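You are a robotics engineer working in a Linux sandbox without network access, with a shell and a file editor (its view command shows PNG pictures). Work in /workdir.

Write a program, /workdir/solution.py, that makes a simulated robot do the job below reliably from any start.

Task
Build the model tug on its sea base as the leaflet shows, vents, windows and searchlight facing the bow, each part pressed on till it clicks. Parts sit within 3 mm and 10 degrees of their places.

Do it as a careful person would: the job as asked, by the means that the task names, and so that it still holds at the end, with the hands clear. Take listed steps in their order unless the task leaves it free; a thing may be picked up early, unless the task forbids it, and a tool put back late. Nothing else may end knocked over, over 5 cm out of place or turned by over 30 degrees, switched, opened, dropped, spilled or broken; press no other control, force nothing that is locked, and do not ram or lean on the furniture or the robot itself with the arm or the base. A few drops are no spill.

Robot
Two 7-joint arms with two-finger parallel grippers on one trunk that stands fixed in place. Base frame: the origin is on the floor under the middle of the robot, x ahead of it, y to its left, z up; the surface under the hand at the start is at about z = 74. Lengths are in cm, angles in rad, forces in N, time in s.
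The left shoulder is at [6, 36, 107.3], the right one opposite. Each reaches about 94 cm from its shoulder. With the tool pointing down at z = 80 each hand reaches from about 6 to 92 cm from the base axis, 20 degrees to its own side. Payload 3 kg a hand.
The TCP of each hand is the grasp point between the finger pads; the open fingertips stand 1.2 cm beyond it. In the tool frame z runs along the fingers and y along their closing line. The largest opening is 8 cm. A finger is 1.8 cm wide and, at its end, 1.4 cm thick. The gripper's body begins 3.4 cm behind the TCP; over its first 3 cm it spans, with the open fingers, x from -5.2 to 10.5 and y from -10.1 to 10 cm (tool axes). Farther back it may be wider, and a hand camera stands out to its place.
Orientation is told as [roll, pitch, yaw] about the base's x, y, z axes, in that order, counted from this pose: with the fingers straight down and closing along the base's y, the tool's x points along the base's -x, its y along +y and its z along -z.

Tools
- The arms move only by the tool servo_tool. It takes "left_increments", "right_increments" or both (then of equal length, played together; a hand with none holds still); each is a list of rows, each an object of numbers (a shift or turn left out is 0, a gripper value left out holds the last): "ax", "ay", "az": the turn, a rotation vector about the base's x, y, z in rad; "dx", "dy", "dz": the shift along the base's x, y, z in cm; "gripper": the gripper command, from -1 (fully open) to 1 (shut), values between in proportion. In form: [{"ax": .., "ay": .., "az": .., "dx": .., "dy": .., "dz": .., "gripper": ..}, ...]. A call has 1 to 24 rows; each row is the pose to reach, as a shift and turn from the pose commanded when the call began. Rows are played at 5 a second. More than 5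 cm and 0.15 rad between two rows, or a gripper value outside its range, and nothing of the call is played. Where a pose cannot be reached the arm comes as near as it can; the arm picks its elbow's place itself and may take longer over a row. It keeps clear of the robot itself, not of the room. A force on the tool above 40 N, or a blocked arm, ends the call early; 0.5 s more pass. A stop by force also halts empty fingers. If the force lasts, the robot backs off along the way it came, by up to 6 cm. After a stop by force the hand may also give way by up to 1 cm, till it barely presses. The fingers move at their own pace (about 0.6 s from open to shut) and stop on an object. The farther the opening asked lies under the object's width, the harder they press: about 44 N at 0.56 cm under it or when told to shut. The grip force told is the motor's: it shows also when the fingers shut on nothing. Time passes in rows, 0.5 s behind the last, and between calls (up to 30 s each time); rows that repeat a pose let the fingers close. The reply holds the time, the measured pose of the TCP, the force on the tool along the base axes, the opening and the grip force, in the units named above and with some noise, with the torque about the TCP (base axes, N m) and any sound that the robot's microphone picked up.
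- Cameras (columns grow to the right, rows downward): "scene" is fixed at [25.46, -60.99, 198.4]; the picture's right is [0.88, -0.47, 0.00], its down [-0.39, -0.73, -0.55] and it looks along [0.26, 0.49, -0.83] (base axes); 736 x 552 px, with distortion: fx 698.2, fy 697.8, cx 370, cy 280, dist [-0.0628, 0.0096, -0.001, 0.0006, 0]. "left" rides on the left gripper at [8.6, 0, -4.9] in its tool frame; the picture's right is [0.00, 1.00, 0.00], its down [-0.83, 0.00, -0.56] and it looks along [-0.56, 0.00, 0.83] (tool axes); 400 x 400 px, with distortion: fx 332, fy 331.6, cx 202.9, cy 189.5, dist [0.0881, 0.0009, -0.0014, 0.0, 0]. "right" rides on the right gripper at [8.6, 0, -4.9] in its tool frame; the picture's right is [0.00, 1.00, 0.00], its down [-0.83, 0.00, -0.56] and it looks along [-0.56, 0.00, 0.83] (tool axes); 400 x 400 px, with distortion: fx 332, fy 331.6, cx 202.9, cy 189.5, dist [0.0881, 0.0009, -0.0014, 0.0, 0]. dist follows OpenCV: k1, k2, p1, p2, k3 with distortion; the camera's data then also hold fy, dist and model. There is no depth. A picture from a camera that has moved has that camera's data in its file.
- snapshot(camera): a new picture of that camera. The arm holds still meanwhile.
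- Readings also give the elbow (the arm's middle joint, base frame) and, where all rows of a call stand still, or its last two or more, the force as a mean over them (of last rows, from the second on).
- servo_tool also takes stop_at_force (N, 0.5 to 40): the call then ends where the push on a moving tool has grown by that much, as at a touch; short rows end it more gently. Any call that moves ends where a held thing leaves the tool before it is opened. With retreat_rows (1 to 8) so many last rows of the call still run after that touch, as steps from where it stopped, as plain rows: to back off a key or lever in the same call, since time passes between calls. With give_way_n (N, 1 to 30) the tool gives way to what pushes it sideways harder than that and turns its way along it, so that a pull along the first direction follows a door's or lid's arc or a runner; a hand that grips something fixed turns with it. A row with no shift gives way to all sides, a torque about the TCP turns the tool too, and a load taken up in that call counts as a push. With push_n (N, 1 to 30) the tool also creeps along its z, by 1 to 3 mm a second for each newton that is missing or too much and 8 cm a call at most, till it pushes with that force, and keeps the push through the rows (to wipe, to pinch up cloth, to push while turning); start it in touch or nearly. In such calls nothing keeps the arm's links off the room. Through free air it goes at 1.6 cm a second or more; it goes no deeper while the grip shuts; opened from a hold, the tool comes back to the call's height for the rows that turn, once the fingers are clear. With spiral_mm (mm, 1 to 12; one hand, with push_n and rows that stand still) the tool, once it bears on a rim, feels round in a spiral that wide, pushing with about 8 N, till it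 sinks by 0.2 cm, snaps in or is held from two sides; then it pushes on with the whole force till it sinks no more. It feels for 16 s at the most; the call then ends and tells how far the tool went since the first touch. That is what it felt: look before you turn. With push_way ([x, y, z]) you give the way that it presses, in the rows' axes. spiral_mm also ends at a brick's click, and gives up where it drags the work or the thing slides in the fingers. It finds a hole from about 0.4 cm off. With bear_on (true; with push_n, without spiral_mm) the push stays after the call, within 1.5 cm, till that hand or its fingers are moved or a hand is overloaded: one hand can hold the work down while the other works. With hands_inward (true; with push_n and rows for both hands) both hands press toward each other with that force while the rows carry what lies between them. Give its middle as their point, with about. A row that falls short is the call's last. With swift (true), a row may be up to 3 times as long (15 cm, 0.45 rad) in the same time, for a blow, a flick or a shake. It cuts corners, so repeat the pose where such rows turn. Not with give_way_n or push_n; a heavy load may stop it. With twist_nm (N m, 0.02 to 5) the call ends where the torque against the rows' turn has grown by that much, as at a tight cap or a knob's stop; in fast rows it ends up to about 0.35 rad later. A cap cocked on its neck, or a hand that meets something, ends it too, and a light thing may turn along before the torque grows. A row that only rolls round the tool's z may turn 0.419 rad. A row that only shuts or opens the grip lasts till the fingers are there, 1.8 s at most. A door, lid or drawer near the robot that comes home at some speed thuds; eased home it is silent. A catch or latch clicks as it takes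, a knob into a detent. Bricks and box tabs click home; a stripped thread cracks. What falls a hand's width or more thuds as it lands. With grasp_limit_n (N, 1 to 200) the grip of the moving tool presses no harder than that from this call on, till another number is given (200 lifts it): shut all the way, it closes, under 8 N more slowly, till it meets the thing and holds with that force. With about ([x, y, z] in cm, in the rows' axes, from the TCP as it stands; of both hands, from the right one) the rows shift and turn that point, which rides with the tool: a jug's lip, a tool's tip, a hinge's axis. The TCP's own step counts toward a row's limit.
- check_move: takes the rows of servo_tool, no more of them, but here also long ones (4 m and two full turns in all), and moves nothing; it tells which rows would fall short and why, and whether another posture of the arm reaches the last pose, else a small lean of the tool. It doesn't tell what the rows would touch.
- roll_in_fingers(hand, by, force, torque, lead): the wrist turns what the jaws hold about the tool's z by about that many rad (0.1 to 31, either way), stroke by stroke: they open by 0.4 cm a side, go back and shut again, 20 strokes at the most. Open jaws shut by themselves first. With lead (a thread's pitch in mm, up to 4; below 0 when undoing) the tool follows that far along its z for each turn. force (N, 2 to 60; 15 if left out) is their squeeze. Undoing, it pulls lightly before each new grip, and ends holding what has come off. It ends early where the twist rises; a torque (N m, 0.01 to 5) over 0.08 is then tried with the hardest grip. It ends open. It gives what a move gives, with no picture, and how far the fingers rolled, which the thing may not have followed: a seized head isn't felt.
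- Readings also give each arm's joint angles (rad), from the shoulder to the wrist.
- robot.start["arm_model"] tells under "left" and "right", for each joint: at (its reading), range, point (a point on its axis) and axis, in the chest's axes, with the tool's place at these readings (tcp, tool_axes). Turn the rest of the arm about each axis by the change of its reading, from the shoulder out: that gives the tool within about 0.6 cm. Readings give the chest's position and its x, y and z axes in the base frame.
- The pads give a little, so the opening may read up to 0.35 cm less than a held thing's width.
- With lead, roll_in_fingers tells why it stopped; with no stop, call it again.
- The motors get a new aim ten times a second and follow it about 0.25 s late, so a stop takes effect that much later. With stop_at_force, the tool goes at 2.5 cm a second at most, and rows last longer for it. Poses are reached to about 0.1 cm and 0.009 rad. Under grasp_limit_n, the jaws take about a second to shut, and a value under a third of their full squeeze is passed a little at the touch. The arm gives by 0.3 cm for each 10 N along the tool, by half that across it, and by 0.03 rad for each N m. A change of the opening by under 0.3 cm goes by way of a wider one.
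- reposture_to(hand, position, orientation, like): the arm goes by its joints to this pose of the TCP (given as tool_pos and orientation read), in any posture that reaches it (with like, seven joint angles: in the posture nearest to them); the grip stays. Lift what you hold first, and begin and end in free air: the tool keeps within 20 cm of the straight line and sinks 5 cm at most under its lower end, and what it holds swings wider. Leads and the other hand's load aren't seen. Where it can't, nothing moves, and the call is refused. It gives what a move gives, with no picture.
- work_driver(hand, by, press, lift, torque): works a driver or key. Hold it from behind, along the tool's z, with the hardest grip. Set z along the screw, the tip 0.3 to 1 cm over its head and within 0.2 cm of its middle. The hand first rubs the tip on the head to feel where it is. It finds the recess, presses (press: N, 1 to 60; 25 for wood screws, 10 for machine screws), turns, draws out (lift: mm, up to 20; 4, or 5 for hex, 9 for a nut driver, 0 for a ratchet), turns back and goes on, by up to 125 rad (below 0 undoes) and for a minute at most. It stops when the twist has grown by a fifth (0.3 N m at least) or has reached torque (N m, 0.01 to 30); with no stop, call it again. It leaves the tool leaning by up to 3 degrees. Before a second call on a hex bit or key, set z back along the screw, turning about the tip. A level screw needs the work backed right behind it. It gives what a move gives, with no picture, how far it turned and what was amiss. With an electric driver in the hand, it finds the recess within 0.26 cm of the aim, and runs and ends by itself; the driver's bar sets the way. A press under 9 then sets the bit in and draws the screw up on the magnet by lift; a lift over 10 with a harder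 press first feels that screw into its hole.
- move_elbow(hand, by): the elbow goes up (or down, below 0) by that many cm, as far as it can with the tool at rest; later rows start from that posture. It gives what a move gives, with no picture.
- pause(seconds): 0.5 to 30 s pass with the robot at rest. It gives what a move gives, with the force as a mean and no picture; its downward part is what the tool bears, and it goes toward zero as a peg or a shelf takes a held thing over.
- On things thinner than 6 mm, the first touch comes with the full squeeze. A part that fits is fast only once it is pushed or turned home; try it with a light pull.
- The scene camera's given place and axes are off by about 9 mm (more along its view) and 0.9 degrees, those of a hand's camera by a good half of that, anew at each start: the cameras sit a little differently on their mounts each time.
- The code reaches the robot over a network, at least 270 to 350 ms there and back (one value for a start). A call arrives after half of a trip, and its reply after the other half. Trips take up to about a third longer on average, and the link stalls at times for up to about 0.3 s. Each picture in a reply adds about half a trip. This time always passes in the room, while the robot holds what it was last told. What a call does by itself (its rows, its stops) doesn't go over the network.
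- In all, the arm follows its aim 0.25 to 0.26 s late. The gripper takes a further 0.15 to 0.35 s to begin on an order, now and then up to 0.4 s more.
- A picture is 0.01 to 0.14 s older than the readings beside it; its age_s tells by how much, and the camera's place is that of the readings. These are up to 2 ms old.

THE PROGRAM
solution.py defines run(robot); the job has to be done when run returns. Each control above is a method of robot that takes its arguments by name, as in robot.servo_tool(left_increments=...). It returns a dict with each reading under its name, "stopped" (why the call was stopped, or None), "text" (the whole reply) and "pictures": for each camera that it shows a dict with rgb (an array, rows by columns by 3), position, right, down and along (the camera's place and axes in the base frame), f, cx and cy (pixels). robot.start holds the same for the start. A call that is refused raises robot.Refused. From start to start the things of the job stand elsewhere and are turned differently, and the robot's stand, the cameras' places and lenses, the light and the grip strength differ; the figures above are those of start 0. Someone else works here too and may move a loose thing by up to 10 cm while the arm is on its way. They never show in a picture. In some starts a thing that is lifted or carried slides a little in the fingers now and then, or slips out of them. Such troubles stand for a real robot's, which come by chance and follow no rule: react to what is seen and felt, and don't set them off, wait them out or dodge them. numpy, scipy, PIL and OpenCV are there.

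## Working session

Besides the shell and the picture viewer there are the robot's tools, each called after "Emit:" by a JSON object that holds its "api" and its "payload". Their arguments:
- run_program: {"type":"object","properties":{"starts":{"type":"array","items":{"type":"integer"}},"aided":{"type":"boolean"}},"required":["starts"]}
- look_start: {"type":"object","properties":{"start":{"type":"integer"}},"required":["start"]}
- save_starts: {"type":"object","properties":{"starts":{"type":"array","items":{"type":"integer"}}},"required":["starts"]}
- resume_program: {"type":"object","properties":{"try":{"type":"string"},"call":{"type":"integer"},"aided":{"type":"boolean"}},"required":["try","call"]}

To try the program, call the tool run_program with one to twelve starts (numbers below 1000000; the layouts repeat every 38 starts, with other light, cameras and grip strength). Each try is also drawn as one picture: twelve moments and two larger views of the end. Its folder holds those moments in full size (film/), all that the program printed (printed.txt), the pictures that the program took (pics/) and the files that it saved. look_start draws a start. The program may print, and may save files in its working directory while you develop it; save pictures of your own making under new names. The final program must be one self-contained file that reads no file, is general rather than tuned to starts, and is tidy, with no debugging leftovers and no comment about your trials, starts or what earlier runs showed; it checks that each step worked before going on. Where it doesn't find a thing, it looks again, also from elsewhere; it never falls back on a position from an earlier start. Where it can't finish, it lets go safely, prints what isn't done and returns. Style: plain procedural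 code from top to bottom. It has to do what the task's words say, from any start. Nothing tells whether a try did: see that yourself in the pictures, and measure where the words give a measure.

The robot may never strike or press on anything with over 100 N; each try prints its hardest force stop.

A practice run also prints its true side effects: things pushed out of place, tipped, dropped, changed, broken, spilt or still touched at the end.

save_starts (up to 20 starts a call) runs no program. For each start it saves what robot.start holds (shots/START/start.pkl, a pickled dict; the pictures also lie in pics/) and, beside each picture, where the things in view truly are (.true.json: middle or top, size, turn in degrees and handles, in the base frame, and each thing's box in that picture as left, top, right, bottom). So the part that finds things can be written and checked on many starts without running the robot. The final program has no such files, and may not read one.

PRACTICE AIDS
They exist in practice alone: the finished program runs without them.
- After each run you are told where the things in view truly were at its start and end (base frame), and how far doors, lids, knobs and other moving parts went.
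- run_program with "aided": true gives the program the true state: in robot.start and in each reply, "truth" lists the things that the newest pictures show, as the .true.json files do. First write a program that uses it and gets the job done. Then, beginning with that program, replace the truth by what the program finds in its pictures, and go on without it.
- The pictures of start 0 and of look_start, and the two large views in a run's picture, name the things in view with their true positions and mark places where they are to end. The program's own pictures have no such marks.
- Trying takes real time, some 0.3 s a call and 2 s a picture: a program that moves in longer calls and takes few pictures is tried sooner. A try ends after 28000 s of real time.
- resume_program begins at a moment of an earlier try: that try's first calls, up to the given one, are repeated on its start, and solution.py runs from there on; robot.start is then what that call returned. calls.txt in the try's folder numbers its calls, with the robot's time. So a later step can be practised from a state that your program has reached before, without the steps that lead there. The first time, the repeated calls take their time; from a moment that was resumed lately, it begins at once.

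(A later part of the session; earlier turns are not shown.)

View /workdir/view/ov0.png

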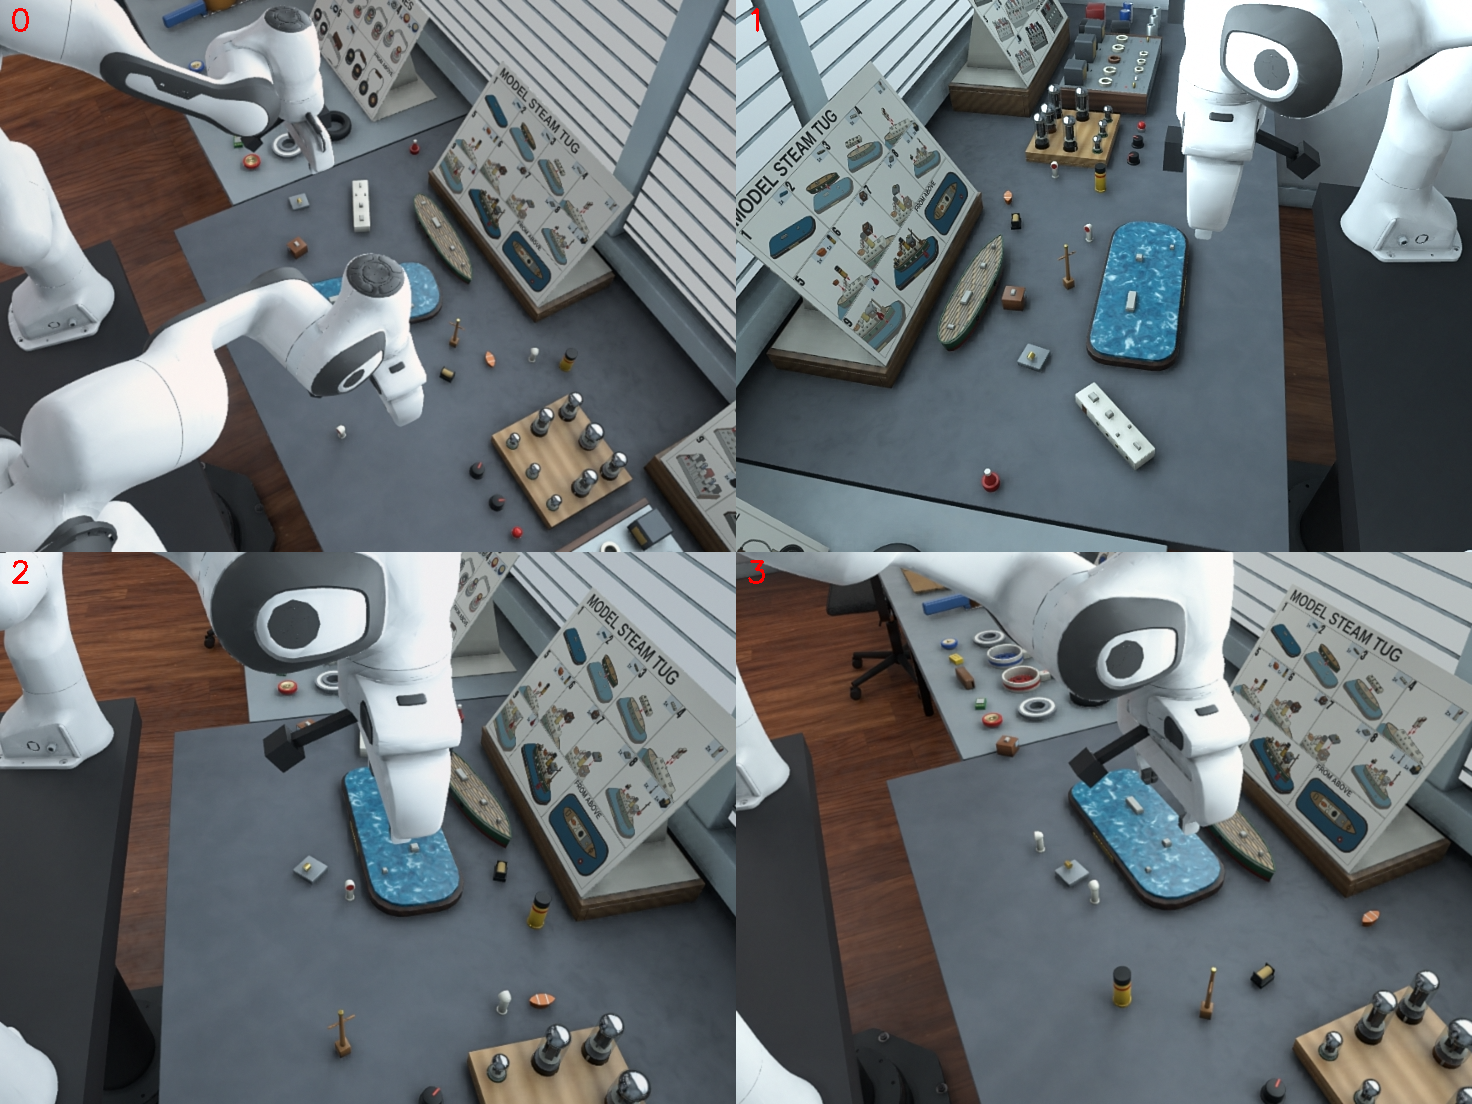

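View /workdir/view/ov1.png

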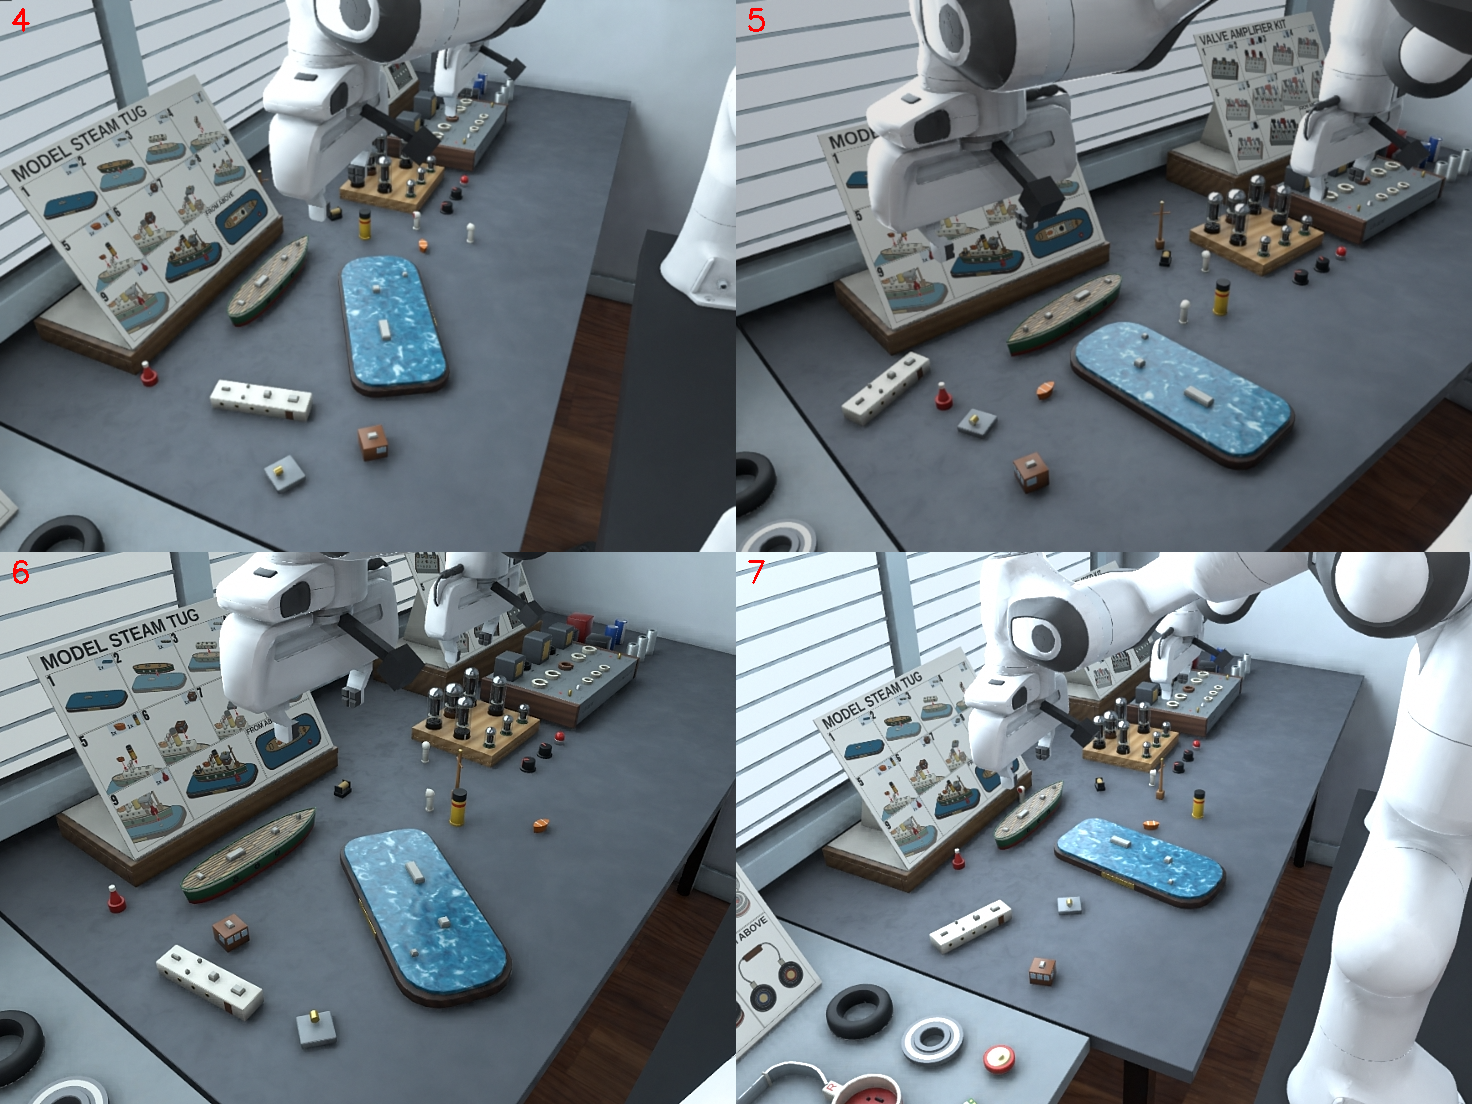

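View /workdir/view/ov3.png

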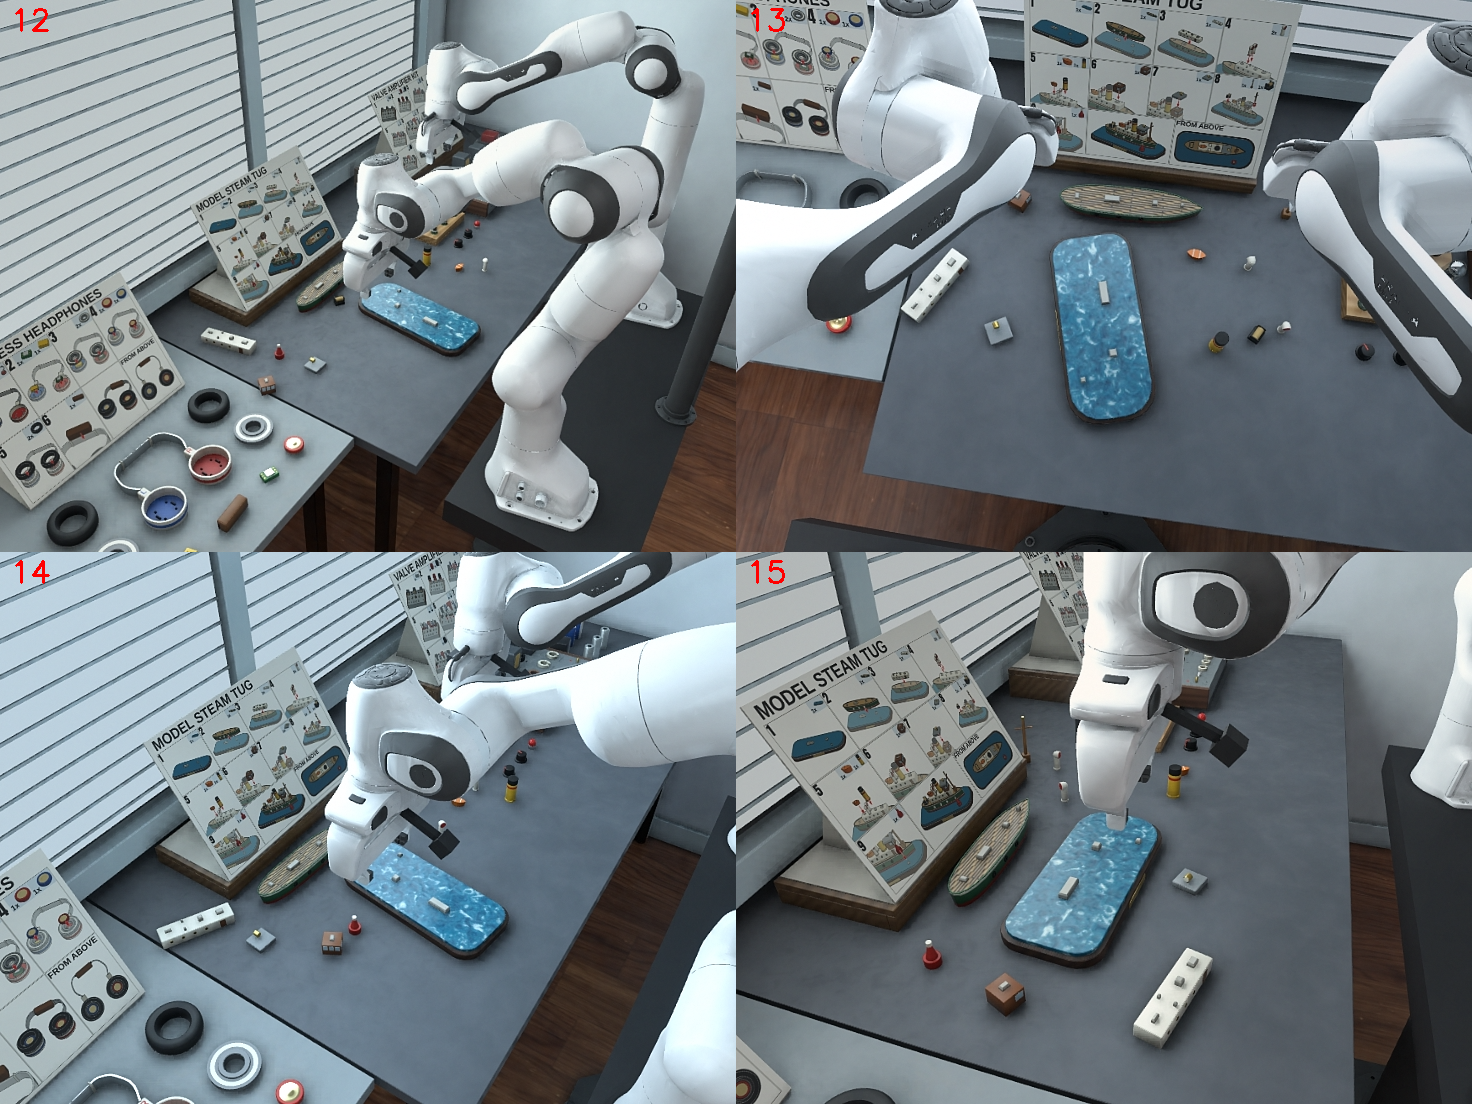

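```bash
cd /workdir; python3 -c "
import json,glob
seen={}
for s in range(20):
    for x in json.load(open(f'shots/{s}/pics/000_scene.true.json'))['things']:
        seen.setdefault(x['name'],[]).append((s,x['size'],x['centre'],x['yaw'],x['tilt']))
for k,v in seen.items(): print(k,len(v),set(tuple(a[1]) for a in v))
print([v for k,v in seen.items() if 'leaf' in k])
"
```

```text
model sea base 20 {(33.0, 14.6, 3.3)}
model hull 20 {(26.0, 5.6, 3.9)}
deckhouse 20 {(13.8, 3.6, 3.1)}
wheelhouse 20 {(3.2, 3.4, 3.1)}
wheelhouse roof 20 {(3.9, 4.0, 2.3)}
cowl vent 40 {(1.4, 1.5, 3.8)}
model smokestack 20 {(2.4, 2.4, 5.8)}
lifeboat 20 {(3.4, 1.6, 1.3)}
model winch 20 {(2.0, 2.6, 2.1)}
model mast 20 {(1.5, 3.4, 9.7)}
model buoy 20 {(2.3, 2.3, 3.8)}
pointer knob 22 {(2.5, 2.5, 2.0)}
small green-based valve 24 {(2.1, 2.1, 5.4)}
black-based power valve 24 {(3.1, 3.1, 9.6)}
red speaker capsule 5 {(4.2, 4.2, 1.7)}
baffle ring 4 {(8.4, 8.4, 1.6)}
model leaflet 1 {(42.0, 19.3, 26.5)}
[[(13, [42.0, 19.3, 26.5], [94.0, 2.4, 91.3], -90.0, 0)]]
```

```bash
cd /workdir; cat > dev/explib.py <<'E'
import numpy as np, pickle, time
from scipy.spatial.transform import Rotation as Rot
R0=np.diag([-1.,1.,-1.])
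CAM_P=np.array([8.6,0,-4.9])
CAM_R=np.array([[0,1,0],[-0.8276,0,-0.5613],[-0.5613,0,0.8276]]).T
def rot(rpy): return Rot.from_euler('xyz',rpy).as_matrix()@R0
def Rz(a): return Rot.from_euler('z',a).as_matrix()
S={}
LOG=[]
def init(robot):
    S['robot']=robot; S['last']=robot.start
def pose(h):
    r=S['last']; return np.array(r[h+'_tool_pos'],float), rot(r[h+'_orientation'])
def note(r):
    if 'left_tool_pos' in r and 'right_tool_pos' in r: S['last']=r
    else: S['last']={**S['last'],**r}
    return r
def rows_to(h,p,R,g=None,step=4.0,astep=0.13):
    p0,Ra=pose(h)
    d=np.array(p)-p0; rv=Rot.from_matrix(R@Ra.T).as_rotvec()
    n=int(max(1,np.ceil(np.linalg.norm(d)/step),np.ceil(np.linalg.norm(rv)/astep)))
    rows=[]
    for i in range(1,n+1):
        t=i/n
        r=dict(zip(['dx','dy','dz','ax','ay','az'],map(float,np.r_[d*t,rv*t])))
        if g is not None: r['gripper']=g
        rows.append(r)
    return rows
def move(h,p,R,g=None,**kw):
    while True:
        rows=rows_to(h,p,R,g)
        r=note(S['robot'].servo_tool(**{h+'_increments':rows[:24]},**kw))
        if r['stopped']: print('STOP',r['stopped'])
        if len(rows)<=24 or r['stopped']: break
    q,Rq=pose(h)
    e=np.linalg.norm(q-p); ea=np.linalg.norm(Rot.from_matrix(R@Rq.T).as_rotvec())
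    if e>0.3 or ea>0.02: print('short',h,np.round(p,1),round(e,2),round(ea,3),r['text'][-300:])
    return r
def snap(cam,tag=''):
    r=S['robot'].snapshot(camera=cam)
    LOG.append(dict(tag=tag,cam=cam,pic=r['pictures'][cam],state={k:v for k,v in {**S['last'],**r}.items() if k not in('pictures','text','arm_model')}))
    return r
def look(h,target,dist,R,tag=''):
    along=R@CAM_R[:,2]
    p=np.array(target)-along*dist-R@CAM_P
    move(h,p,R); return snap(h,tag)
def dump(name='log.pkl'): pickle.dump(LOG,open(name,'wb'))
E
cat > dev/e1.py <<'E'
def run(robot):
    init(robot)
    print(robot.start.keys())
    tr=robot.start['truth']
    print(tr)
    R=rot([0,-0.35,0])
    c=np.array([94,2.4,91.3]); up=np.array([0.59,0,0.81])
    r=move('right',[55,-35,108],rot([0,0,0]))
    print(r.keys()); print(r['text']); print(list(r['pictures']))
    r=look('left',c,40,R,'all')
    print(r.keys()); print(r['text'])
    for v in (7,-2,-10.5):
        for y in (15,5,-5,-15):
            look('left',c+up*v+[0,y,0],17,R,f'{v} {y}')
    dump()
E
cat dev/explib.py dev/e1.py > solution.py
```

```text
(no output)
```

Emit:
{"api": "run_program", "payload": {"starts": [13], "aided": true}}

```text
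start 13: the program ran to its end; ended at 27 s after 27 calls; force stops 0; side effects: none; picture: runs/003_start13/film.png
truly, at the start (base frame, cm): model sea base middle [54.7, 5.3, 75.6], turned -164.0 degrees; model hull middle [77.5, 3.0, 76.0], turned -88.0 degrees; deckhouse middle [57.6, 34.8, 75.5], turned -28.0 degrees; wheelhouse middle [75.9, 23.5, 75.5], turned -23.0 degrees; wheelhouse roof middle [51.2, 22.4, 75.1], turned 30.0 degrees; cowl vent middle [58.3, -25.5, 75.9], turned -170.0 degrees; cowl vent middle [69.0, -19.1, 75.9], turned 14.0 degrees; model smokestack middle [54.0, -14.6, 76.9], turned -29.0 degrees; lifeboat middle [69.8, -9.7, 74.6], turned 84.0 degrees; model winch middle [56.7, -21.2, 75.0], turned 60.0 degrees; model mast middle [80.1, -25.3, 78.8], turned 85.0 degrees; model buoy middle [86.5, 32.4, 75.9], turned 111.0 degrees; black-based power valve middle [70.1, -39.1, 79.6], turned -125.0 degrees; small green-based valve middle [64.1, -39.1, 77.5], turned -110.0 degrees; black-based power valve middle [76.5, -39.1, 79.6], turned -65.0 degrees; model leaflet middle [94.0, 2.4, 91.3], turned -90.0 degrees
truly, at the end (base frame, cm): model sea base middle [54.7, 5.3, 75.6], turned -164.0 degrees; model hull middle [77.5, 3.0, 76.0], turned -88.0 degrees; deckhouse middle [57.6, 34.8, 75.5], turned -28.0 degrees; wheelhouse middle [75.9, 23.5, 75.5], turned -23.0 degrees; cowl vent middle [58.3, -25.5, 75.9], turned -170.0 degrees; cowl vent middle [69.0, -19.1, 75.9], turned 14.0 degrees; model smokestack middle [54.0, -14.6, 76.9], turned -29.0 degrees; lifeboat middle [69.8, -9.7, 74.6], turned 84.0 degrees; model winch middle [56.7, -21.2, 75.0], turned 60.0 degrees; model mast middle [80.1, -25.3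, 78.8], turned 85.0 degrees; model buoy middle [86.5, 32.4, 75.9], turned 111.0 degrees; model leaflet middle [94.0, 2.4, 91.3], turned -90.0 degrees; small green-based valve middle [64.1, -39.1, 77.5], turned -110.0 degrees; black-based power valve middle [70.1, -39.1, 79.6], turned -125.0 degrees; pointer knob middle [56.2, -40.0, 75.0], turned -55.0 degrees; small green-based valve middle [64.1, -45.5, 77.5], turned -60.0 degrees
]
chest position: [-0.01, -0.0, 107.29]
chest axes: [[1.0, 0.0, 0.0], [0.0, 1.0, 0.0], [0.0, 0.0, 1.0]]
short left [ 94.1  -2.6 105.3] 17.17 0.004 
right_gripper_force: 0.0
right_joint angles: [0.047, -0.171, -0.023, 2.244, -0.003, 1.066, 0.026]
right_elbow: [8.52, -36.27, 139.55]
left joints allow a turn about the tool's z of: [4.014, -1.745]
chest position: [-0.01, -0.0, 107.29]
chest axes: [[1.0, 0.0, 0.0], [0.0, 1.0, 0.0], [0.0, 0.0, 1.0]]
short left [ 94.1 -12.6 105.3] 26.65 0.006 
right_gripper_force: 0.0
right_joint angles: [0.047, -0.171, -0.023, 2.244, -0.003, 1.066, 0.026]
right_elbow: [8.52, -36.27, 139.55]
left joints allow a turn about the tool's z of: [4.014, -1.745]
chest position: [-0.01, -0.0, 107.29]
chest axes: [[1.0, 0.0, 0.0], [0.0, 1.0, 0.0], [0.0, 0.0, 1.0]]
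short left [88.8  7.4 98. ] 2.69 0.002 gripper_force: 0.0
right_joint angles: [0.045, -0.171, -0.023, 2.246, -0.003, 1.066, 0.024]
right_elbow: [8.47, -36.09, 139.81]
left joints allow a turn about the tool's z of: [4.014, -1.745]
chest position: [-0.01, -0.0, 107.29]
chest axes: [[1.0, -0.0001, 0.0], [0.0001, 1.0, 0.0], [0.0, 0.0, 1.0]]
short left [88.8 -2.6 98. ] 12.19 0.003 
right_gripper_force: 0.1
right_joint angles: [0.047, -0.171, -0.023, 2.244, -0.003, 1.066, 0.026]
right_elbow: [8.82, -36.42, 139.92]
left joints allow a turn about the tool's z of: [4.014, -1.745]
chest position: [-0.01, -0.0, 107.29]
chest axes: [[1.0, 0.0, 0.0], [0.0, 1.0, 0.0], [0.0, 0.0, 1.0]]
short left [ 88.8 -12.6  98. ] 22.1 0.003 
right_gripper_force: 0.1
right_joint angles: [0.047, -0.171, -0.023, 2.244, -0.003, 1.066, 0.026]
right_elbow: [8.82, -36.42, 139.92]
left joints allow a turn about the tool's z of: [4.014, -1.745]
chest position: [-0.01, -0.0, 107.29]
chest axes: [[1.0, 0.0, 0.0], [0.0, 1.0, 0.0], [0.0, 0.0, 1.0]]
short left [83.8 -2.6 91.1] 0.35 0.008 ce: 0.0
right_joint angles: [0.047, -0.171, -0.023, 2.244, -0.003, 1.066, 0.026]
right_elbow: [8.85, -35.96, 139.9]
left joints allow a turn about the tool's z of: [0.524, 0.0]
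chest position: [-0.01, -0.01, 107.29]
chest axes: [[1.0, -0.0001, -0.0001], [0.0001, 1.0, 0.0001], [0.0001, -0.0001, 1.0]]
short left [ 83.8 -12.6  91.1] 10.15 0.007 
right_gripper_force: 0.1
right_joint angles: [0.047, -0.171, -0.023, 2.244, -0.003, 1.068, 0.026]
right_elbow: [8.67, -36.17, 139.67]
left joints allow a turn about the tool's z of: [4.189, -1.571]
chest position: [-0.01, -0.0, 107.29]
chest axes: [[1.0, 0.0, 0.0], [0.0, 1.0, 0.0], [0.0, 0.0, 1.0]]
```

```bash
cd /workdir; ls runs/003_start13 runs/003_start13/*/ | head -80; head -c 7000 runs/003_start13/printed.txt; cat runs/003_start13/calls.txt | head -8 | cut -c1-300
```

```text
runs/003_start13:
calls.txt
film
film.png
log.pkl
pics
printed.txt
solution.py

runs/003_start13/film/:
00_0s.png
01_0s.png
02_7s.png
03_7s.png
04_14s.png
05_14s.png
06_19s.png
07_19s.png
08_25s.png
09_25s.png
10_27s.png
11_27s.png

runs/003_start13/pics/:
000_left.json
000_left.png
000_right.json
000_right.png
000_scene.json
000_scene.png
003_left.json
003_left.png
006_left.json
006_left.png
008_left.json
008_left.png
010_left.json
010_left.png
012_left.json
012_left.png
015_left.json
015_left.png
017_left.json
017_left.png
019_left.json
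019_left.png
021_left.json
021_left.png
024_left.json
024_left.png
026_left.json
026_left.png
029_left.json
029_left.png
031_left.json
031_left.png
dict_keys(['stopped', 'text', 'time_s', 'left_tool_pos', 'left_orientation', 'left_wrist_force', 'left_torque', 'left_gripper_width', 'left_gripper_force', 'left_joint angles', 'left_elbow', 'right_tool_pos', 'right_orientation', 'right_wrist_force', 'right_torque', 'right_gripper_width', 'right_gripper_force', 'right_joint angles', 'right_elbow', 'chest position', 'chest axes', 'truth', 'pictures', 'arm_model'])
[{'name': 'model sea base', 'centre': [54.7, 5.3, 75.6], 'size': [33.0, 14.6, 3.3], 'yaw': -164.0, 'tilt': 0, 'foot_top_z': [74.0, 77.3]}, {'name': 'model hull', 'centre': [77.5, 3.0, 76.0], 'size': [26.0, 5.6, 3.9], 'yaw': -88.0, 'tilt': 0, 'foot_top_z': [74.0, 77.9]}, {'name': 'deckhouse', 'centre': [57.6, 34.8, 75.5], 'size': [13.8, 3.6, 3.1], 'yaw': -28.0, 'tilt': 0, 'foot_top_z': [74.0, 77.1]}, {'name': 'wheelhouse', 'centre': [75.9, 23.5, 75.5], 'size': [3.2, 3.4, 3.1], 'yaw': -23.0, 'tilt': 0, 'foot_top_z': [74.0, 77.1]}, {'name': 'wheelhouse roof', 'centre': [51.2, 22.4, 75.1], 'size': [3.9, 4.0, 2.3], 'yaw': 30.0, 'tilt': 0, 'foot_top_z': [74.0, 76.3]}, {'name': 'cowl vent', 'centre': [58.3, -25.5, 75.9], 'size': [1.4, 1.5, 3.8], 'yaw': -170.0, 'tilt': 0, 'foot_top_z': [74.0, 77.8]}, {'name': 'cowl vent', 'centre': [69.0, -19.1, 75.9], 'size': [1.4, 1.5, 3.8], 'yaw': 14.0, 'tilt': 0, 'foot_top_z': [74.0, 77.8]}, {'name': 'model smokestack', 'centre': [54.0, -14.6, 76.9], 'size': [2.4, 2.4, 5.8], 'yaw': -29.0, 'tilt': 0, 'foot_top_z': [74.0, 79.8]}, {'name': 'lifeboat', 'centre': [69.8, -9.7, 74.6], 'size': [3.4, 1.6, 1.3], 'yaw': 84.0, 'tilt': 0, 'foot_top_z': [74.0, 75.3]}, {'name': 'model winch', 'centre':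 [56.7, -21.2, 75.0], 'size': [2.0, 2.6, 2.1], 'yaw': 60.0, 'tilt': 0, 'foot_top_z': [74.0, 76.1]}, {'name': 'model mast', 'centre': [80.1, -25.3, 78.8], 'size': [1.5, 3.4, 9.7], 'yaw': 85.0, 'tilt': 0, 'foot_top_z': [74.0, 83.7]}, {'name': 'model buoy', 'centre': [86.5, 32.4, 75.9], 'size': [2.3, 2.3, 3.8], 'yaw': 111.0, 'tilt': 0, 'foot_top_z': [74.0, 77.8]}, {'name': 'black-based power valve', 'centre': [70.1, -39.1, 79.6], 'size': [3.1, 3.1, 9.6], 'yaw': -125.0, 'tilt': 0, 'foot_top_z': [74.8, 84.4]}, {'name': 'small green-based valve', 'centre': [64.1, -39.1, 77.5], 'size': [2.1, 2.1, 5.4], 'yaw': -110.0, 'tilt': 0, 'foot_top_z': [74.8, 80.2]}, {'name': 'black-based power valve', 'centre': [76.5, -39.1, 79.6], 'size': [3.1, 3.1, 9.6], 'yaw': -65.0, 'tilt': 0, 'foot_top_z': [74.8, 84.4]}, {'name': 'model leaflet', 'centre': [94.0, 2.4, 91.3], 'size': [42.0, 19.3, 26.5], 'yaw': -90.0, 'tilt': 0, 'foot_top_z': [78.0, 104.5]}]
dict_keys(['stopped', 'text', 'time_s', 'left_tool_pos', 'left_orientation', 'left_wrist_force', 'left_torque', 'left_gripper_width', 'left_gripper_force', 'left_joint angles', 'left_elbow', 'right_tool_pos', 'right_orientation', 'right_wrist_force', 'right_torque', 'right_gripper_width', 'right_gripper_force', 'right_joint angles', 'right_elbow', "right joints allow a turn about the tool's z of", 'chest position', 'chest axes', 'truth', 'pictures'])
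time_s: 2.3
left_tool_pos: [66.3, 22.21, 105.6]
left_orientation: [0.0, 0.0, 0.002]
left_wrist_force: [0.5, 0.1, -0.1]
left_torque: [0.0, -0.01, 0.03]
left_gripper_width: 7.99
left_gripper_force: 0.0
left_joint angles: [0.152, 0.225, 0.079, 1.815, -0.019, 1.103, 0.239]
left_elbow: [20.72, 33.16, 136.24]
right_tool_pos: [55.16, -34.94, 107.85]
right_orientation: [0.0, 0.0, 0.002]
right_wrist_force: [-0.1, -0.9, -0.2]
right_torque: [-0.02, -0.01, 0.02]
right_gripper_width: 7.99
right_gripper_force: 0.1
right_joint angles: [0.045, -0.171, -0.023, 2.246, -0.005, 1.066, 0.024]
right_elbow: [8.91, -35.94, 139.73]
right joints allow a turn about the tool's z of: [2.094, -3.665]
chest position: [-0.01, -0.0, 107.29]
chest axes: [[1.0, 0.0, 0.0], [0.0, 1.0, 0.0], [0.0, 0.0, 1.0]]
[]
dict_keys(['stopped', 'text', 'taken', 'truth', 'pictures'])
taken
short left [ 94.1  17.4 105.3] 7.22 0.004 er_force: 0.2
right_joint angles: [0.047, -0.171, -0.023, 2.244, -0.003, 1.066, 0.026]
right_elbow: [8.52, -36.27, 139.55]
left joints allow a turn about the tool's z of: [4.014, -1.745]
chest position: [0.0, 0.01, 107.29]
chest axes: [[1.0, 0.0, -0.0001], [0.0, 1.0, -0.0001], [0.0001, 0.0001, 1.0]]
short left [ 94.1   7.4 105.3] 8.69 0.004 
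right_gripper_force: 0.0
right_joint angles: [0.047, -0.171, -0.023, 2.244, -0.003, 1.066, 0.026]
right_elbow: [8.52, -36.27, 139.55]
left joints allow a turn about the tool's z of: [4.014, -1.745]
chest position: [-0.01, -0.0, 107.29]
chest axes: [[1.0, 0.0, 0.0], [0.0, 1.0, 0.0], [0.0, 0.0, 1.0]]
short left [ 94.1  -2.6 105.3] 17.17 0.004 
right_gripper_force: 0.0
right_joint angles: [0.047, -0.171, -0.023, 2.244, -0.003, 1.066, 0.026]
right_elbow: [8.52, -36.27, 139.55]
left joints allow a turn about the tool's z of: [4.014, -1.745]
chest position: [-0.01, -0.0, 107.29]
chest axes: [[1.0, 0.0, 0.0], [0.0, 1.0, 0.0], [0.0, 0.0, 1.0]]
short left [ 94.1 -12.6 105.3] 26.65 0.006 
right_gripper_force: 0.0
right_joint angles: [0.047, -0.171, -0.023, 2.244, -0.003, 1.066, 0.026]
right_elbow: [8.52, -36.27, 139.55]
left joints allow a turn about the tool's z of: [4.014, -1.745]
chest position: [-0.01, -0.0, 107.29]
chest axes: [[1.0, 0.0, 0.0], [0.0, 1.0, 0.0], [0.0, 0.0, 1.0]]
short left [88.8  7.4 98. ] 2.69 0.002 gripper_force: 0.0
right_joint angles: [0.045, -0.171, -0.023, 2.246, -0.003, 1.066, 0.024]
right_elbow: [8.47, -36.09, 139.81]
left joints allow a turn about the tool's z of: [4.014, -1.745]
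chest position: [-0.01, -0.0, 107.29]
chest axes: [[1.0, -0.0001, 0.0], [0.0001, 1.0, 0.0], [0.0, 0.0, 1.0]]
short left [88.8 -2.6 98. ] 12.19 0.003 
right_gripper_force: 0.1
right_joint angles: [0.047, -0.171, -0.023, 2.244, -0.003, 1.066, 0.026]
right_elbow: [8.82, -36.42, 139.92]
left joints allow a turn about the tool's z of: [4.014, -1.745]
chest position: [-0.01, -0.0, 107.29]
chest axes: [[1.0, 0.0, 0.0], [0.0, 1.0, 0.0], [0.0, 0.0, 1.0]]
short left [ 88.8 -12.6  98. ] 22.1 0.003 
right_gripper_force: 0.1
right_joint angles: [0.047, -0.171, -0.023, 2.244, -0.003, 1.066, 0.026]
right_elbow: [8.82, -36.42, 139.92]
left joints allow a turn about the tool's z of: [4.014, -1.745]
chest position: [-0.01, -0.0, 107.29]
chest axes: [[1.0, 0.0, 0.0], [0.0, 1.0, 0.0], [0.0, 0.0, 1.0]]
short left [83.8 -2.6 91.1] 0.35 0.008 ce: 0.0
right_joint angles: [0.047, -0.171, -0.023, 2.244, -0.003, 1.066, 0.026]
right_elbow: [8.85, -35.96, 139.9]
left joints allow a turn about the tool's z of: [0.524, 0.0]
chest position: [-0.01, -0.01, 107.29]
chest axes: [[1.0, -0.0001, -0.0001], [0.0001, 1.0, 0.0001], [0.0001, -0.0001, 1.0]]
short left [ 83.8 -12.6  91.1] 10.15 0.007 
right_gripper_force: 0.1
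right_joint angles: [0.047, -0.171, -0.023, 2.244, -0.003, 1.068, 0.026]
right_elbow: [8.67, -36.17, 139.67]
left joints allow a turn about the tool's z of: [4.189, -1.571]
chest position: [-0.01, -0.0, 107.29]
chest axes: [[1.0, 0.0, 0.0], [0.0, 1.0, 0.0], [0.0, 0.0, 1.0]]
1 2.3 s servo_tool
2 4.3 s servo_tool
3 4.6 s snapshot
4 7.1 s servo_tool
5 7.3 s snapshot
6 8.5 s servo_tool
7 8.8 s snapshot
8 9.9 s servo_tool
```

View /workdir/runs/003_start13/film.png

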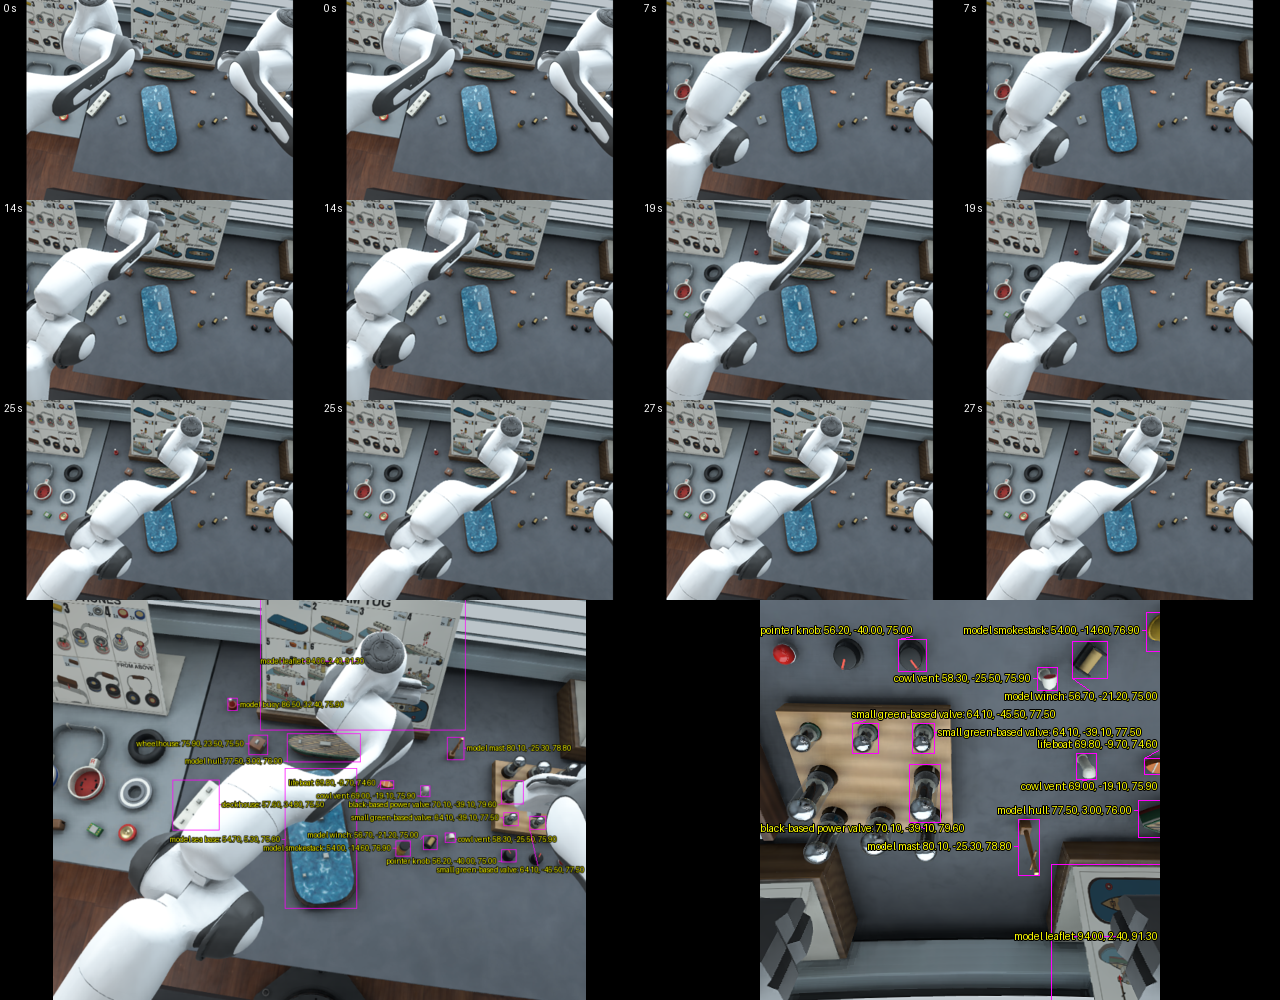

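```bash
cd /workdir; cat > dev/sheet.py <<'E'
import sys,pickle,numpy as np,cv2
def sheet(ims,cols,out,scale=1,labels=None):
    ims=[cv2.resize(i,None,fx=scale,fy=scale,interpolation=cv2.INTER_CUBIC) if scale!=1 else i.copy() for i in ims]
    if labels:
        for i,l in zip(ims,labels): cv2.putText(i,str(l),(4,16),0,0.5,(255,255,0),1)
    while len(ims)%cols: ims.append(np.zeros_like(ims[0]))
    im=np.vstack([np.hstack(ims[k:k+cols]) for k in range(0,len(ims),cols)])
    cv2.imwrite(out,np.ascontiguousarray(im[:,:,::-1]))
if __name__=='__main__':
    L=pickle.load(open(sys.argv[1],'rb'))
    idx=eval(sys.argv[2]); 
    sheet([np.ascontiguousarray(L[i]['pic']['rgb'][::-1,::-1]) for i in idx],int(sys.argv[3]),sys.argv[5] if len(sys.argv)>5 else 'view/s.png',float(sys.argv[4]),[f"{i} {L[i]['tag']}" for i in idx])
E
python3 dev/sheet.py runs/003_start13/log.pkl "[0,1,5,6,9,10]" 3 1.5
```

```text
(no output)
```

View /workdir/view/s.png

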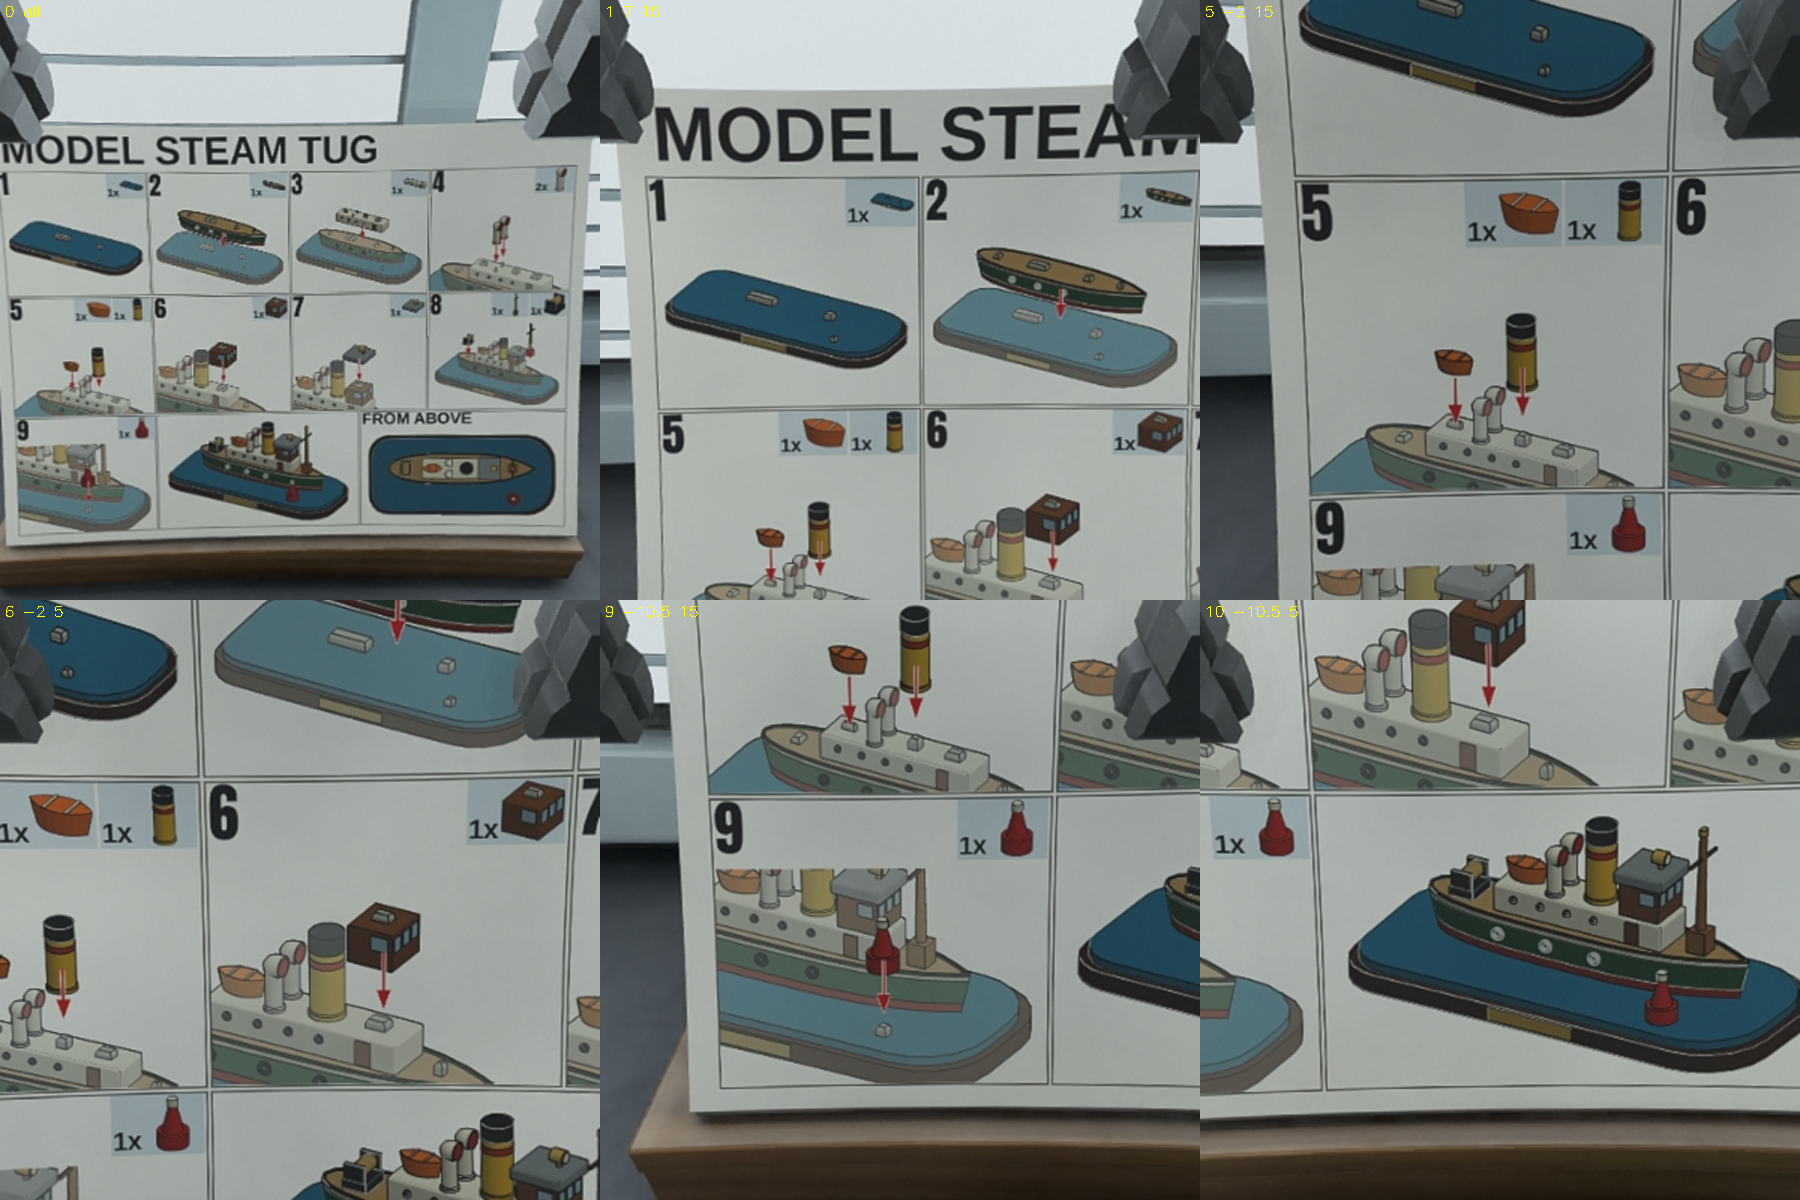

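```bash
cd /workdir; cat >> dev/explib.py <<'E'
def truth(name,k=0):
    return [t for t in S['robot'].start['truth'] if t['name']==name][k]
def hand_pts():
    g=[]
    for x in np.linspace(-3.2,3.2,4):
        for y in np.linspace(-10.3,10.3,12):
            for z in (-3.4,-6,-10): g.append([x,y,z])
    for x in np.linspace(3,10.6,6):
        for y in (-1.6,0,1.6):
            for z in (-3.0,-6): g.append([x,y,z])
    for y in (-5.5,-4,4,5.5):
        for x in (-1,1):
            for z in (1.2,0,-2): g.append([x,y,z])
    return np.array(g)
HP=hand_pts()
def clear(p,R,m=1.0):
    P=HP@R.T+p
    if P[:,2].min()<74+m: return False
    for t in S['robot'].start['truth']:
        Q=(P-t['centre'])@Rz(np.radians(t['yaw']))
        s=np.array(t['size'])/2+m
        if t['name']=='model leaflet':
            if ((np.abs(P[:,1]-t['centre'][1])<23)&((P[:,0]-(t['centre'][0]-9.65-2))*0.81>(P[:,2]-78)*0.59)).any(): return False
            continue
        if (np.abs(Q)<s).all(1).any(): return False
    if ((P[:,1]<-34)&(P[:,0]>58)&(P[:,2]<86)).any(): return False
    return True
def reach(h,p,R):
    p0,Ra=pose(h)
    rows=rows_to(h,p,R,step=15,astep=0.5)
    r=S['robot'].check_move(**{h+'_increments':rows[:24]})
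    return r
E
cat > dev/e2.py <<'E'
def run(robot):
    init(robot)
    R=rot([0,-0.35,0])
    c=np.array([94,2.4,91.3]); up=np.array([0.59,0,0.81])
    move('left',[45,45,108],rot([0,0,0]))
    r=reach('right',[60,-20,90],rot([0,0,0])); print({k:v for k,v in r.items() if k not in('truth',)})
    r=reach('right',[95,-20,80],rot([0,0,0])); print({k:v for k,v in r.items() if k not in('truth',)})
    r=reach('right',[60,-20,80],rot([0,0,3.0])); print({k:v for k,v in r.items() if k not in('truth',)})
    for v,y,d in ((-10.5,-13,17),(-10.5,-4,17),(-2,-14,19),(-2,-5,21),(6,-13,25),(6,-6,27)):
        look('right',c+up*v+[0,y,0],d,R,f'{v} {y}')
    # the other gripper
    move('right',[50,-25,105],rot([0,0,0]))
    move('left',[50,12,105],rot([0,0,0]))
    Rl=Rz(np.pi/2)@rot([0,-0.97,0])
    look('right',[50,12,109],26,Rl,'grip side')
    move('left',[50,12,105],rot([0,0,np.pi/2]))
    look('right',[50,12,109],26,Rl,'grip 90')
    move('left',[50,12,105],rot([0,0,np.pi/2]),g=0.5)
    note(robot.pause(seconds=1))
    look('right',[50,12,106],16,Rl,'grip 90 near')
    move('left',[50,12,105],rot([0,0,0]))
    look('right',[50,12,106],18,Rl,'grip side near')
    snap('left','own fingers')
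    move('right',[50,-25,105],Rl)
    move('left',[50,12,105],rot([0,0,-np.pi/2]))
    look('right',[50,12,109],26,Rl,'grip -90')
    dump()
E
sed -i "s/,r\['text'\]\[-300:\])/)/" dev/explib.py
cat dev/explib.py dev/e2.py > solution.py
```

```text
(no output)
```

Emit:
{"api": "run_program", "payload": {"starts": [13], "aided": true}}

```text
start 13: the program ran to its end; ended at 50 s after 35 calls; force stops 1, the hardest at 48 N; side effects: none; picture: runs/004_start13/film.png
truly, at the start (base frame, cm): model sea base middle [54.7, 5.3, 75.6], turned -164.0 degrees; model hull middle [77.5, 3.0, 76.0], turned -88.0 degrees; deckhouse middle [57.6, 34.8, 75.5], turned -28.0 degrees; wheelhouse middle [75.9, 23.5, 75.5], turned -23.0 degrees; wheelhouse roof middle [51.2, 22.4, 75.1], turned 30.0 degrees; cowl vent middle [58.3, -25.5, 75.9], turned -170.0 degrees; cowl vent middle [69.0, -19.1, 75.9], turned 14.0 degrees; model smokestack middle [54.0, -14.6, 76.9], turned -29.0 degrees; lifeboat middle [69.8, -9.7, 74.6], turned 84.0 degrees; model winch middle [56.7, -21.2, 75.0], turned 60.0 degrees; model mast middle [80.1, -25.3, 78.8], turned 85.0 degrees; model buoy middle [86.5, 32.4, 75.9], turned 111.0 degrees; black-based power valve middle [70.1, -39.1, 79.6], turned -125.0 degrees; small green-based valve middle [64.1, -39.1, 77.5], turned -110.0 degrees; black-based power valve middle [76.5, -39.1, 79.6], turned -65.0 degrees; model leaflet middle [94.0, 2.4, 91.3], turned -90.0 degrees
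truly, at the end (base frame, cm): model sea base middle [54.7, 5.3, 75.6], turned -164.0 degrees; model hull middle [77.5, 3.0, 76.0], turned -88.0 degrees; deckhouse middle [57.6, 34.8, 75.5], turned -28.0 degrees; wheelhouse middle [75.9, 23.5, 75.5], turned -23.0 degrees; wheelhouse roof middle [51.2, 22.4, 75.1], turned 30.0 degrees; lifeboat middle [69.8, -9.7, 74.6], turned 84.0 degrees; model buoy middle [86.5, 32.4, 75.9], turned 111.0 degrees
{'stopped': None, 'text': 'every row is in reach', 'every row is in reach': '', 'pictures': {}}
{'stopped': None, 'text': 'right hand would fall short: row 3 (row 3: the arm is stretched; short by 13.2 cm and 0.0 rad; no clear posture reaches the last pose from here)', 'right hand would fall short': 'row 3 (row 3: the arm is stretched; short by 13.2 cm and 0.0 rad; no clear posture reaches the last pose from here)', 'pictures': {}}
{'stopped': None, 'text': 'every row is in reach', 'every row is in reach': '', 'pictures': {}}
short right [ 87.  -10.6 109.1] 2.08 0.007
short right [ 85.4  -3.6 110.3] 5.4 0.007
short right [ 50 -25 105] 0.36 0.01
short left [ 50  12 105] 0.4 0.005
short right [ 50.    4.9 110.4] 0.35 0.005
STOP stopped in row 8 (right hand): the force on the tool passed its limit at 48 N (the readings are from after the stop) (hand on the other arm); the commanded pose is now the measured one
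short left [ 50  12 105] 1.06 0.929
short right [ 50.    2.9 110.4] 1.51 0.013
short right [ 50 -25 105] 1.66 0.007
```

```bash
cd /workdir; python3 dev/sheet.py runs/004_start13/log.pkl "[0,1,2,3,4,5]" 3 1.5 view/s.png; python3 dev/sheet.py runs/004_start13/log.pkl "[6,7,8,9,10,11]" 3 1.2 view/s2.png
```

```text
(no output)
```

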